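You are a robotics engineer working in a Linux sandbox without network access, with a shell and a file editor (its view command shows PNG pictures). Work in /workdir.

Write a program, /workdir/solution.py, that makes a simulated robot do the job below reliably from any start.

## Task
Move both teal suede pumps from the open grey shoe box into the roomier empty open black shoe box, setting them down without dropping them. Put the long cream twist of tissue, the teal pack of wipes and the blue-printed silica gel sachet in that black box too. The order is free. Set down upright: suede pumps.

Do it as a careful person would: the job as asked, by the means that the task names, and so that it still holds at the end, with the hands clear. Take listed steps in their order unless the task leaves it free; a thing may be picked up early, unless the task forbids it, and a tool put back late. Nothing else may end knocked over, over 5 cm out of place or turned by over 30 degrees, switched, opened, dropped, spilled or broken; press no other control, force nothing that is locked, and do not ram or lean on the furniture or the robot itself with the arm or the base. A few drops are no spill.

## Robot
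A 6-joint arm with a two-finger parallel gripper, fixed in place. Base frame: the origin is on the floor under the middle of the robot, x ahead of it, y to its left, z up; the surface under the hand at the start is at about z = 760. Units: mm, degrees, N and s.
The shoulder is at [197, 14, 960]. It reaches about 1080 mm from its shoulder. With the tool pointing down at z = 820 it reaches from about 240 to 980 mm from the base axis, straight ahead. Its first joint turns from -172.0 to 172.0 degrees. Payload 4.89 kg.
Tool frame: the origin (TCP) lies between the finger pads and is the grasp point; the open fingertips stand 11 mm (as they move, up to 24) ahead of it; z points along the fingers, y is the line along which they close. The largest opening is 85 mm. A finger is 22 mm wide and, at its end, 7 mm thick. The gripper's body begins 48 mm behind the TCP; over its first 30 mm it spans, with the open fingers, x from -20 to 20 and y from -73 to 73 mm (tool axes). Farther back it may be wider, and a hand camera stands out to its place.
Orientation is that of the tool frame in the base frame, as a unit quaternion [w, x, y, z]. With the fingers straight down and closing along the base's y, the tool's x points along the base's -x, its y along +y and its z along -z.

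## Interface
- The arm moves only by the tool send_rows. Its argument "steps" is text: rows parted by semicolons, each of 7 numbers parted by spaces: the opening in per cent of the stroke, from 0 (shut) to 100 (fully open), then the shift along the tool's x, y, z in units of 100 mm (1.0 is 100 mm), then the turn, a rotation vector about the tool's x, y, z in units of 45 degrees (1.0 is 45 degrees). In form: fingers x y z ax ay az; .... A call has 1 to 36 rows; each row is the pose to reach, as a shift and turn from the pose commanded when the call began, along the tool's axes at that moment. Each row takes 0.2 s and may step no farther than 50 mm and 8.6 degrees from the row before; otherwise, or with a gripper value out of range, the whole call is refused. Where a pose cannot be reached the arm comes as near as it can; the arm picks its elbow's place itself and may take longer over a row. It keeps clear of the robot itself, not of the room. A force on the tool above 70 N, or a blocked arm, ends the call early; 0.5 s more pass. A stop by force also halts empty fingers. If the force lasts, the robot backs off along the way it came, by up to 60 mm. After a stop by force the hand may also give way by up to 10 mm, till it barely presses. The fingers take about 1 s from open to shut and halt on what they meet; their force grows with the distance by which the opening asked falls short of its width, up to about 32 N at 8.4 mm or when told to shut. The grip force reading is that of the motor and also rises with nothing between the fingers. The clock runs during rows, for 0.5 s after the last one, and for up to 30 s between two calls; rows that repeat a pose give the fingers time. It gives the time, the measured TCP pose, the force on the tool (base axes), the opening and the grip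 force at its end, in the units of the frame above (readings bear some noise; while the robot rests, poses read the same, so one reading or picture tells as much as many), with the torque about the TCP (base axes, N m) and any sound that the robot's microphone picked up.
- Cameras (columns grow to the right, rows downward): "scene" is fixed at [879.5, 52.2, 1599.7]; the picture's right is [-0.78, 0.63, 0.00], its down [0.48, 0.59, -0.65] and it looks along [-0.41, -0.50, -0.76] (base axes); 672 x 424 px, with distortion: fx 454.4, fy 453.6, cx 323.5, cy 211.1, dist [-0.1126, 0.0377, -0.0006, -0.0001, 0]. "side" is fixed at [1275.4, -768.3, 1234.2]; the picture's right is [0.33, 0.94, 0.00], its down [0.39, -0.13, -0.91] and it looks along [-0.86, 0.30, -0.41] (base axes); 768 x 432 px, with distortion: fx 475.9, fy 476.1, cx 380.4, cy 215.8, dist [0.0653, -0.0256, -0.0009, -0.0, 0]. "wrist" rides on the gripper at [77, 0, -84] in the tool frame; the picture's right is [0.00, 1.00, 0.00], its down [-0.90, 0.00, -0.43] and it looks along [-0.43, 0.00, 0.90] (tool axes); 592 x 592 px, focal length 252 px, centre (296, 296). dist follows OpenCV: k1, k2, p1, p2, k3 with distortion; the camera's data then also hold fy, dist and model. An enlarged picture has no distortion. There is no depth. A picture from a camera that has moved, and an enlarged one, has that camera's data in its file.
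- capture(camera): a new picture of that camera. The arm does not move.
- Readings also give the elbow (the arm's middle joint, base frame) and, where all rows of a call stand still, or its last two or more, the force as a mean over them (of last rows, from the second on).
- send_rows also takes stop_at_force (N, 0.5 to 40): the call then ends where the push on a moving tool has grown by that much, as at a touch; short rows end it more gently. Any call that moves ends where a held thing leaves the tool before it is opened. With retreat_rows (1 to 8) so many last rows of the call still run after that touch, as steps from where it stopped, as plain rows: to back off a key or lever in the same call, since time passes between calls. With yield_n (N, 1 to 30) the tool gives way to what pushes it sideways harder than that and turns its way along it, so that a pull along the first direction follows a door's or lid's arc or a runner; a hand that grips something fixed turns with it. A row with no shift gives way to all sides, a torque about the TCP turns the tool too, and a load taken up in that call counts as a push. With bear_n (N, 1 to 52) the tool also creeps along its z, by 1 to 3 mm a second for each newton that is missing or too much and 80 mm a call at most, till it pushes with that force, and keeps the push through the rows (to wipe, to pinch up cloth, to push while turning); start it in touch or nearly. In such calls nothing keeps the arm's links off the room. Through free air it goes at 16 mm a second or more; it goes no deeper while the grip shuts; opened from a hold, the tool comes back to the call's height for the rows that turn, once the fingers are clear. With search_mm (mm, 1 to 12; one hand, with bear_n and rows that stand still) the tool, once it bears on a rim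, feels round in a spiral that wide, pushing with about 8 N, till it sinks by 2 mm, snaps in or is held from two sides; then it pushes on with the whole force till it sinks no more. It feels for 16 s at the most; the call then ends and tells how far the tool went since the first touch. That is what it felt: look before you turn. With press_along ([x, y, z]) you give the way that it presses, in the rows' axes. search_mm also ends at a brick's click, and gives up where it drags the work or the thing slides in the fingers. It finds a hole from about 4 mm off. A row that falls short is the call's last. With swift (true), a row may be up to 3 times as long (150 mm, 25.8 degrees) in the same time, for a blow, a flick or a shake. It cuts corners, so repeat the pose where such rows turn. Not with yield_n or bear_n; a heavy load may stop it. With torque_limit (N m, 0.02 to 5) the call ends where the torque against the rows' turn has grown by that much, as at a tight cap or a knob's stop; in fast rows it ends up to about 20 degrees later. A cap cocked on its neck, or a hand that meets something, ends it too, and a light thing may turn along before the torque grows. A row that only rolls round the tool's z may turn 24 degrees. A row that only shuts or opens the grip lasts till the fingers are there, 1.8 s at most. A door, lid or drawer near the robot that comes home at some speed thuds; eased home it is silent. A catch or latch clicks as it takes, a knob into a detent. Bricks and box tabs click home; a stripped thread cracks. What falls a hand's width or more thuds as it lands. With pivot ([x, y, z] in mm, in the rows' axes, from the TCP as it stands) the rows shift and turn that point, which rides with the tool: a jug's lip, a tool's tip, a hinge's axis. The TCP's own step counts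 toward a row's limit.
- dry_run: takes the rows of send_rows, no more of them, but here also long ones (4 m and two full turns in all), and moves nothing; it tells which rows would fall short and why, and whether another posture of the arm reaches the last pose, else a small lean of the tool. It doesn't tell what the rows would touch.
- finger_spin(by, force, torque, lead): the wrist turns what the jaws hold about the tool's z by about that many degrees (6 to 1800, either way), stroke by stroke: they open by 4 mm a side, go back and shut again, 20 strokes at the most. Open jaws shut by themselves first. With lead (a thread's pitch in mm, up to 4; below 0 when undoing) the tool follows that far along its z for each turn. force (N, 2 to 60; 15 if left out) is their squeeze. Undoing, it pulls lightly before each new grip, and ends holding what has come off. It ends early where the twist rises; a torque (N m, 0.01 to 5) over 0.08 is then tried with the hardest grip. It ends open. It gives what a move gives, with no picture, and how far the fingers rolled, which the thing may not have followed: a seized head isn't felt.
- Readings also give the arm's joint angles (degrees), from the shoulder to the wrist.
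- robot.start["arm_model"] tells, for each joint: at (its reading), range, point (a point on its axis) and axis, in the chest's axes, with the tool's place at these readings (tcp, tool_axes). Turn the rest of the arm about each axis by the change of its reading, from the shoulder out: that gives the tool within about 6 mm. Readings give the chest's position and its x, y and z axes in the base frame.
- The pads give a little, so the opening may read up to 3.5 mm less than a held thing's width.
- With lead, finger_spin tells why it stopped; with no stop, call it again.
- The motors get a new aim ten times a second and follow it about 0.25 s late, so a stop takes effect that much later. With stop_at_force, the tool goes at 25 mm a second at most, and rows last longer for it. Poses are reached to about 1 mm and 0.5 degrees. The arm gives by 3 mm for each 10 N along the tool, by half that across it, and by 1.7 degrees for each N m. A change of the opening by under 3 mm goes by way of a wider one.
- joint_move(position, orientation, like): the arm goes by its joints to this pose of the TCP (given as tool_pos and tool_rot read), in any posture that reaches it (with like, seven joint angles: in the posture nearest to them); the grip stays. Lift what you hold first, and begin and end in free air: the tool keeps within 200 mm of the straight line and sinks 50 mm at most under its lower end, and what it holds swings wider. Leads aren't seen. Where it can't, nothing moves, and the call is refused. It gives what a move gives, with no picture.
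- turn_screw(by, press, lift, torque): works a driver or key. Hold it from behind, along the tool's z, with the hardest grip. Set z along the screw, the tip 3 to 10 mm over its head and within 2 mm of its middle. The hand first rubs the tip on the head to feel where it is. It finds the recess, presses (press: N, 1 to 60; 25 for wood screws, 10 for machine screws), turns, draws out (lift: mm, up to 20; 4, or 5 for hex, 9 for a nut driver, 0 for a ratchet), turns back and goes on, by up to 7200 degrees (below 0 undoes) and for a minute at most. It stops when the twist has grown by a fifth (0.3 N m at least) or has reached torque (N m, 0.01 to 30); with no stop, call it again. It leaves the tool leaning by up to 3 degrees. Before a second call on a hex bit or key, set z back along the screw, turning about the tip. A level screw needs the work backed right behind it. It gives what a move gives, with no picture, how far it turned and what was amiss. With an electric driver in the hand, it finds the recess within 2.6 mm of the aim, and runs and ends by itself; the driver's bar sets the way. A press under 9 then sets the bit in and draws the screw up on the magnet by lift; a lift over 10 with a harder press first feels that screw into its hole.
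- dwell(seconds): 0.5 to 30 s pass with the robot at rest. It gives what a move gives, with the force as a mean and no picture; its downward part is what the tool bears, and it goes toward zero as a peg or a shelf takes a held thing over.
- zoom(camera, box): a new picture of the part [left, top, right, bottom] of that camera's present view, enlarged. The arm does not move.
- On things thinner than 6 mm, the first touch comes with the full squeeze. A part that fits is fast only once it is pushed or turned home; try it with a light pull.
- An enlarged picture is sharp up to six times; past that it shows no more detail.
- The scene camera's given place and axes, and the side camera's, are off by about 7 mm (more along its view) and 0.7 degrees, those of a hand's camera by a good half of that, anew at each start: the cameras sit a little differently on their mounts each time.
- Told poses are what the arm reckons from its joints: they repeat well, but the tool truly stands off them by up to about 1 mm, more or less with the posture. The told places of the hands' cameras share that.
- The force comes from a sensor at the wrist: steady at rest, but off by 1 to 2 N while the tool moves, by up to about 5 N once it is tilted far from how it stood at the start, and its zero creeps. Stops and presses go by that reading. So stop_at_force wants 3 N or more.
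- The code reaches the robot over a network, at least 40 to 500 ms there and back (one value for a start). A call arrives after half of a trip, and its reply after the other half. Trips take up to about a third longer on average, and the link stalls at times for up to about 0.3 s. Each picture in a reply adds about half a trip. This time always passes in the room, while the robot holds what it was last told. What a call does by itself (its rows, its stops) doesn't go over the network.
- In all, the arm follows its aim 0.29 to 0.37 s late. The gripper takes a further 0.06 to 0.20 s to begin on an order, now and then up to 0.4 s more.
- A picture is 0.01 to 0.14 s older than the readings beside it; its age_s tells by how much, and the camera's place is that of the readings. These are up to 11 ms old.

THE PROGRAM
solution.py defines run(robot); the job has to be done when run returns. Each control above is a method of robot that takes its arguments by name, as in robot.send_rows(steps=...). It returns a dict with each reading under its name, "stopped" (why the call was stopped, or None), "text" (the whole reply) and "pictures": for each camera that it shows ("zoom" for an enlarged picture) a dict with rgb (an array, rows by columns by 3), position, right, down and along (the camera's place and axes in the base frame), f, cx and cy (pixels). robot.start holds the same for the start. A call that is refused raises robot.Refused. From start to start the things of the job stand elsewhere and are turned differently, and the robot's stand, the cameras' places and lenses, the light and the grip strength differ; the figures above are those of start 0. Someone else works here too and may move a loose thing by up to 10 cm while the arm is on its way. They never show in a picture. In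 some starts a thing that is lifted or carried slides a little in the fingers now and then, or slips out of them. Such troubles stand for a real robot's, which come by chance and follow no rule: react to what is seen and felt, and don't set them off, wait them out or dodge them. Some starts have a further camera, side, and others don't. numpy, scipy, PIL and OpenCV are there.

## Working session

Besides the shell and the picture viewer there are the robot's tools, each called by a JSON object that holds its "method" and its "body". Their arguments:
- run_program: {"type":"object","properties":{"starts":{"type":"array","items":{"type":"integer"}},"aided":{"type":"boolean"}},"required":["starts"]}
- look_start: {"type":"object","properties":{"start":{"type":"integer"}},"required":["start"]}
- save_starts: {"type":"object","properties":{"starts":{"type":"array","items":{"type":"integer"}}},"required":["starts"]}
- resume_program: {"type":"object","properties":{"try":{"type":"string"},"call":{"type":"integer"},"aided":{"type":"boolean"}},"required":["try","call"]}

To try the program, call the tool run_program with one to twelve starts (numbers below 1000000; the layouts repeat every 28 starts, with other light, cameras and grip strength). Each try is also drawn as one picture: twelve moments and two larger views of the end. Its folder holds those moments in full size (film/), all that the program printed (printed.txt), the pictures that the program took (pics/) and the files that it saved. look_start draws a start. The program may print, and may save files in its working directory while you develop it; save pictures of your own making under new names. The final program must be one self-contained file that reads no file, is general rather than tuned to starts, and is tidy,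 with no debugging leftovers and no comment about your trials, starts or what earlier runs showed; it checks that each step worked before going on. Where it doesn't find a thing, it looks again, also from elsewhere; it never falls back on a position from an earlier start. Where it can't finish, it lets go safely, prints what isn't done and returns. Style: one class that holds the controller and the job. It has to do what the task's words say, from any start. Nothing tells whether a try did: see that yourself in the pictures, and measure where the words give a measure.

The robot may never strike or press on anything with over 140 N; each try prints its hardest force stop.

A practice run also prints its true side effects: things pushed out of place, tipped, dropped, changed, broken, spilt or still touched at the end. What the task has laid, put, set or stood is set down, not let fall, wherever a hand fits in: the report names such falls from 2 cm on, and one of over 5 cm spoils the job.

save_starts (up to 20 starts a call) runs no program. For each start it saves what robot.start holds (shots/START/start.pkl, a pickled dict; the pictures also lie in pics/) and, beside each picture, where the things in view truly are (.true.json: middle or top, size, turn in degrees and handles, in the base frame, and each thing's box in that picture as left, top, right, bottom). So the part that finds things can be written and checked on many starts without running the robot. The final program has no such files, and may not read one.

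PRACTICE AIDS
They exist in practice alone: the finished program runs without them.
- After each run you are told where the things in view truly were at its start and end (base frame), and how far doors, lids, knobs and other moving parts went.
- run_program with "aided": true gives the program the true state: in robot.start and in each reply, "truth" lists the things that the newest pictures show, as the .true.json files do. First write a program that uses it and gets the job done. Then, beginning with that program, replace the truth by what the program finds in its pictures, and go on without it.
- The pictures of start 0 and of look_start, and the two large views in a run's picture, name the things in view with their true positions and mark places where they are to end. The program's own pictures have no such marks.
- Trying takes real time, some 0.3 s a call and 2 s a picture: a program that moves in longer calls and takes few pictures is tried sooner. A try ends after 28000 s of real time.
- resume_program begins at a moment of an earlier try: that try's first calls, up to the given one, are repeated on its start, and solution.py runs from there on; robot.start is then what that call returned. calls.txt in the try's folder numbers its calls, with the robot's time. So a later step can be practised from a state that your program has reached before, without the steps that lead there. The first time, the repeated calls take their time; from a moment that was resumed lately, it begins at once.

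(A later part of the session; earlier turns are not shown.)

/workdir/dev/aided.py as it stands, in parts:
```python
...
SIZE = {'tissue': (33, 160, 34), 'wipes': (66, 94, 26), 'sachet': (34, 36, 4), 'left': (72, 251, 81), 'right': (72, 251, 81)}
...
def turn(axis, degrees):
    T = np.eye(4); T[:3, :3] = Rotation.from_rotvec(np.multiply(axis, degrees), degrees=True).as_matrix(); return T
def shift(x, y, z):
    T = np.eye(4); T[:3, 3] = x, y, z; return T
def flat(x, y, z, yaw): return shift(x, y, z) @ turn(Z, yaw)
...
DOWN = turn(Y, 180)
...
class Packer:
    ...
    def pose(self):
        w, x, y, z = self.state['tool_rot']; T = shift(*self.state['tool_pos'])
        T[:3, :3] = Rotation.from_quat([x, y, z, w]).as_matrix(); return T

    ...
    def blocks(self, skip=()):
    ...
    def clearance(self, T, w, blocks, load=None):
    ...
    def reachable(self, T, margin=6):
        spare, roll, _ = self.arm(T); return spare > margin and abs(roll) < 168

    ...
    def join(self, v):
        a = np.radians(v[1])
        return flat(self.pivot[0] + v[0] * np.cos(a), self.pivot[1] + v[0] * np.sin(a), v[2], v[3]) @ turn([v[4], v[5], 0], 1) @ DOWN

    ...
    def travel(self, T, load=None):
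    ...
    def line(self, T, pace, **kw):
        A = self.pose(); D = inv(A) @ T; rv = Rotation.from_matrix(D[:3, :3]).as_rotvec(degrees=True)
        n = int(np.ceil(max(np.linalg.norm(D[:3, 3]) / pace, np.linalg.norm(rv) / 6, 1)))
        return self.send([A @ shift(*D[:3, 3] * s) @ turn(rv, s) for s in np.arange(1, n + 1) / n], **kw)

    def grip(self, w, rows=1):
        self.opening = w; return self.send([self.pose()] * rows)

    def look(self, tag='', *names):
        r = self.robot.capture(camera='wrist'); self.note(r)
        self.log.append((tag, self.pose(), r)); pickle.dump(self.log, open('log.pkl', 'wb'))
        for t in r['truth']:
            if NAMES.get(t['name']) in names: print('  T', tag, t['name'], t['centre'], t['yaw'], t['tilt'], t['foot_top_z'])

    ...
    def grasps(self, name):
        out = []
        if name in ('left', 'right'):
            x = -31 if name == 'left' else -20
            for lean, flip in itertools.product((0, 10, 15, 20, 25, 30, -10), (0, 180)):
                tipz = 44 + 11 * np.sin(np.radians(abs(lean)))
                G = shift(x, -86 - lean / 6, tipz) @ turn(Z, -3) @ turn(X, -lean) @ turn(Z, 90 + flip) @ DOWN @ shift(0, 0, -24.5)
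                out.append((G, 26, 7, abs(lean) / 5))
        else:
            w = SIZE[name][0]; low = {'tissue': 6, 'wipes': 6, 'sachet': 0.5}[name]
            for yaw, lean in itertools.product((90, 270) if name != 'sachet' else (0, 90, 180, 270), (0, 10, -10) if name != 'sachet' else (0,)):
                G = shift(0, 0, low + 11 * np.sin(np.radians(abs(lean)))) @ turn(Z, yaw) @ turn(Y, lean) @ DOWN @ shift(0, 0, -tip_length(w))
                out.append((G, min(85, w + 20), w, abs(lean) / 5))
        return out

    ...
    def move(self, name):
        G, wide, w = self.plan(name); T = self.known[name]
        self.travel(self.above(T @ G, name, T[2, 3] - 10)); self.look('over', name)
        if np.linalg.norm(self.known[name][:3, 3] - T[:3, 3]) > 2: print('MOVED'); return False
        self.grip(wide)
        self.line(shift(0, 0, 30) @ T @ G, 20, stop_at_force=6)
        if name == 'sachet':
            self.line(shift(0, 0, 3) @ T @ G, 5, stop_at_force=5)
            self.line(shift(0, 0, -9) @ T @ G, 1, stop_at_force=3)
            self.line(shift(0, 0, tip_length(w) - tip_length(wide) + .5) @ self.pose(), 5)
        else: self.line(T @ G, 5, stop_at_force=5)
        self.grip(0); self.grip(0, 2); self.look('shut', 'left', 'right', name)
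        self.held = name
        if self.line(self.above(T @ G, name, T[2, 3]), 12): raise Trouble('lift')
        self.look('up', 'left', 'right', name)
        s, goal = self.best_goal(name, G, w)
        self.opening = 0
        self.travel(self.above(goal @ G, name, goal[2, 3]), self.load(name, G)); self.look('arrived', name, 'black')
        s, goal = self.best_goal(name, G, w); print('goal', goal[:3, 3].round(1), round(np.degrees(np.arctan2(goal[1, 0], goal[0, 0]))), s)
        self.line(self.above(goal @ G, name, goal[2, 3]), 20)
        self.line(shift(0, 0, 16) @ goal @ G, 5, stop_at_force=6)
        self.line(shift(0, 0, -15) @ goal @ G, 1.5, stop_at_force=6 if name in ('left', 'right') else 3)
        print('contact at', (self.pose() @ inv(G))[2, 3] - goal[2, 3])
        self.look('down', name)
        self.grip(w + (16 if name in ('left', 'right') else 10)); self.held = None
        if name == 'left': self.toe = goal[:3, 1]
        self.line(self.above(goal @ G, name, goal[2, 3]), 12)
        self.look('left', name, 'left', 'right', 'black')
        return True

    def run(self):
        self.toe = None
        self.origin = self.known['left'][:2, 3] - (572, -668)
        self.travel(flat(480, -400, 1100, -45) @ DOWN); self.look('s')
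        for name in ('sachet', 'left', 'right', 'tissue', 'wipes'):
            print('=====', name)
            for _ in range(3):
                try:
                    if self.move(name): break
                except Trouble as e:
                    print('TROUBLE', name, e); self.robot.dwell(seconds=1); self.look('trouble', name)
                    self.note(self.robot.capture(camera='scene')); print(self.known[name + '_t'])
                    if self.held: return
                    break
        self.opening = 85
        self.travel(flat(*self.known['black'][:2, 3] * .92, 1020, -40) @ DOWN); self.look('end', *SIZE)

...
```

View /workdir/dev/t.png

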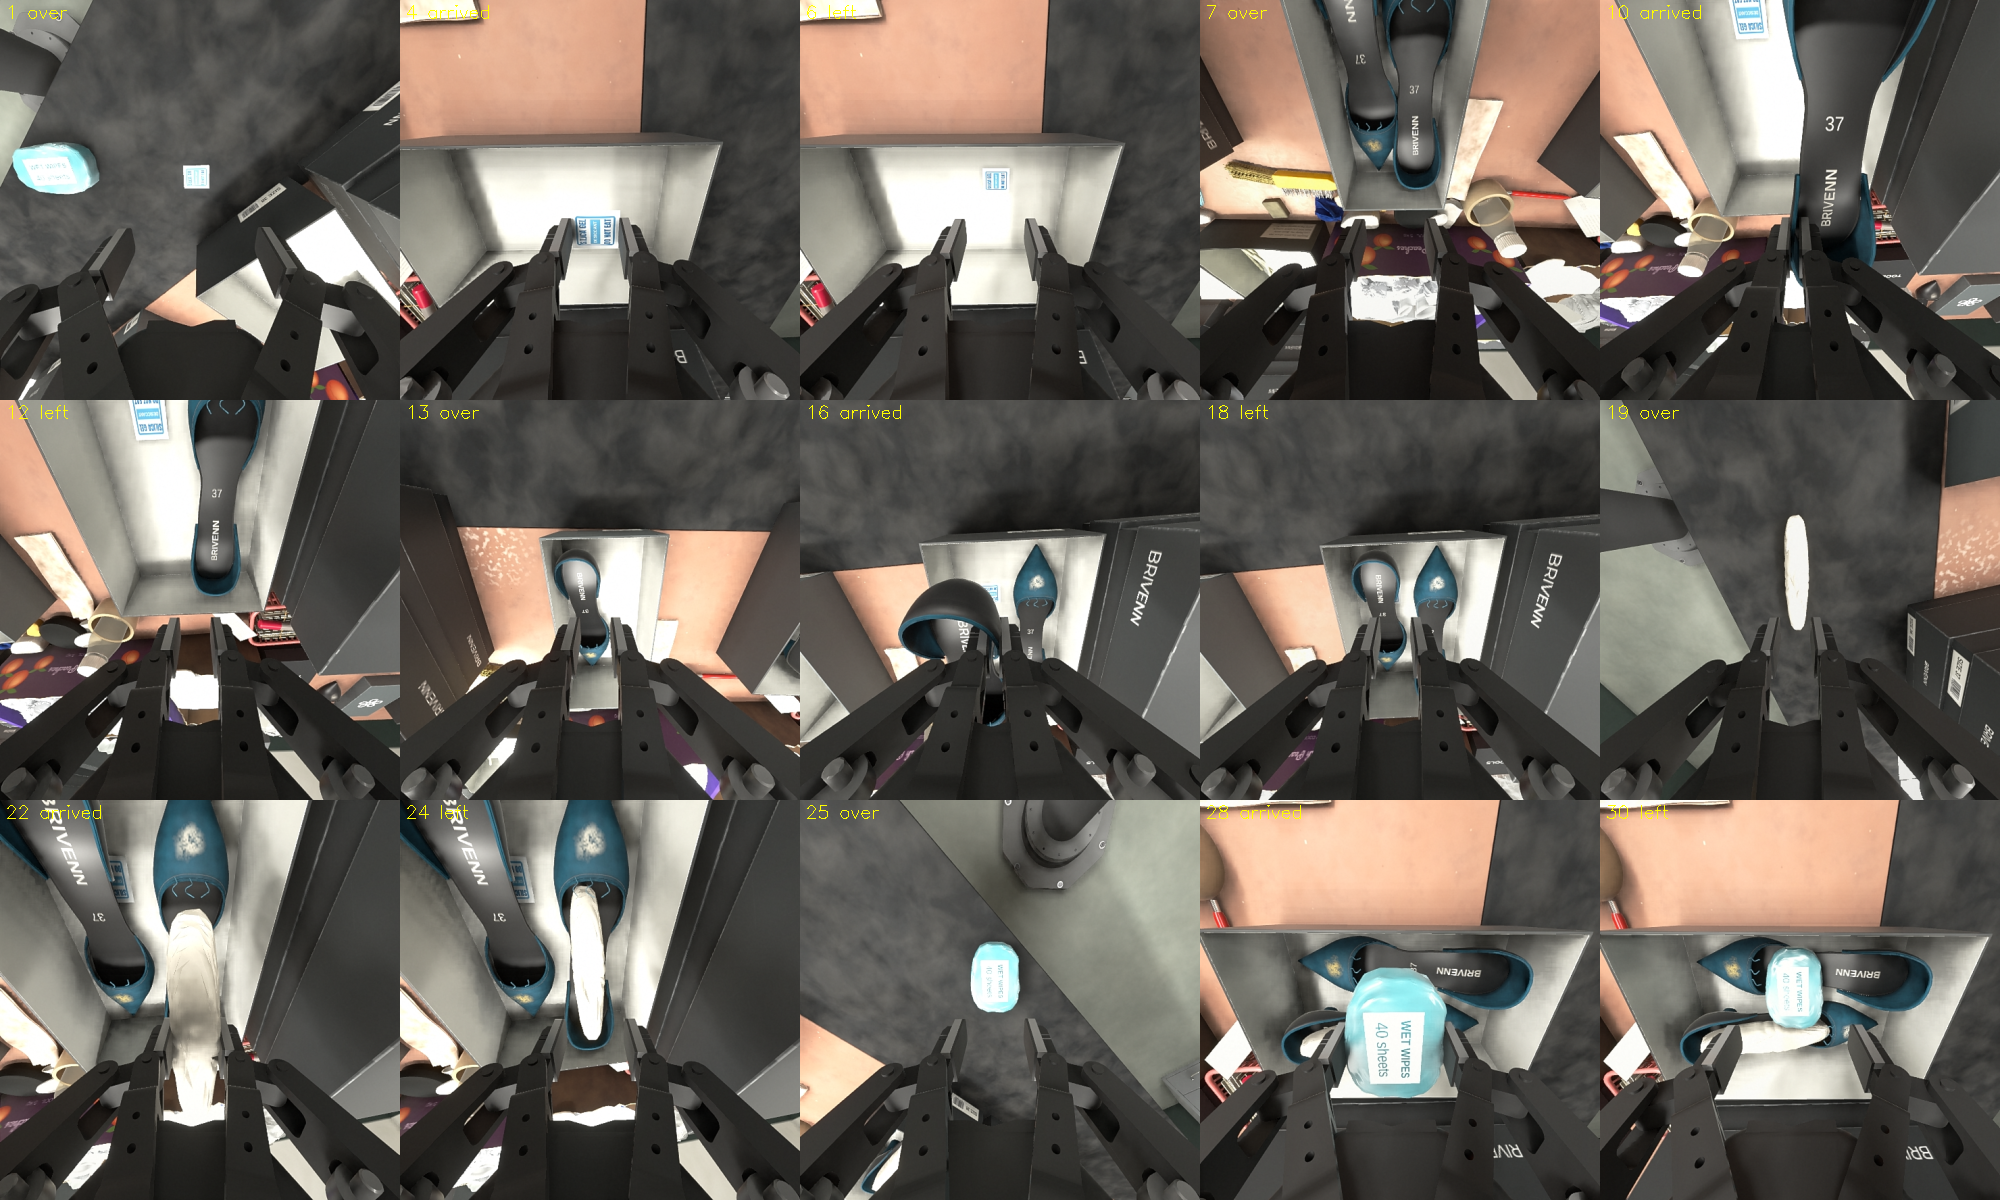

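```bash
cd /workdir; python3 - <<'E'
s=open('dev/aided.py').read()
s=s.replace("@ turn(Z, -3) @ turn(X, -lean)","@ turn(X, -lean)")
s=s.replace("    # job\n",'''    def polar(self, r, az, z, yaw, pitch=0):
        return self.join([r, az, z, yaw, 0, -pitch])

    def viewpoint(self, P, dist, yaw):
        d = P[:2] - self.pivot[:2]; az = np.degrees(np.arctan2(d[1], d[0])); blocks = self.blocks()
        for lean in range(0, 45, 5):
            T = shift(*P) @ turn(Z, az - 8) @ turn(Y, -lean) @ turn(Z, yaw - az + 8) @ DOWN @ shift(-77, 0, 84 - dist)
            if self.reachable(T, 10) and self.clearance(T, 85, blocks) > 25: return T

    def view(self, tag, name, dist, yaw):
        P = self.known[name][:3, 3] * (1, 1, 0) + (0, 0, 810)
        T = self.viewpoint(P, dist, yaw)
        if T is None: print('no view', tag); return
        self.opening = 85; self.travel(T); self.look(tag)

    # job
''')
s=s.replace("        self.travel(flat(480, -400, 1100, -45) @ DOWN); self.look('s')\n",'''        self.log.append(('start', self.pose(), self.robot.start))
        for k, v in enumerate([(560, -62, 1160, -62), (600, -18, 1160, -18), (600, -35, 1100, 45), (560, -42, 1100, -130), (720, -42, 1130, -42, 15)]):
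            self.travel(self.polar(*v)); self.look('s%d' % k)
        self.view('grey0', 'grey', 300, -40); self.view('grey1', 'grey', 300, -130)
        self.view('black0', 'black', 330, -35)
''')
s=s.replace("""            for _ in range(3):
""","""            if name in ('right', 'tissue'): self.view('black_' + name, 'black', 330, -35)
            for _ in range(3):
""")
s=s.replace("self.look('shut', 'left', 'right', name)","self.look('shut', name)").replace("self.look('up', 'left', 'right', name)","self.look('up', name)").replace("self.look('left', name, 'left', 'right', 'black')","self.look('left', name)")
s=s.replace("        self.travel(flat(*self.known['black'][:2, 3] * .92, 1020, -40) @ DOWN); self.look('end', *SIZE)","        self.view('end', 'black', 330, -35); print('.' * 3000)")
s=s.replace("self.line(shift(0, 0, 30) @ T @ G, 20, stop_at_force=6)","self.line(shift(0, 0, 45) @ T @ G, 20)")
s=s.replace("self.grip(0); self.grip(0, 2);","self.grip(0);")
open('dev/aided.py','w').write(s.replace("; print('.' * 3000)",""))
E
cp dev/aided.py solution.py
```

```text
(no output)
```

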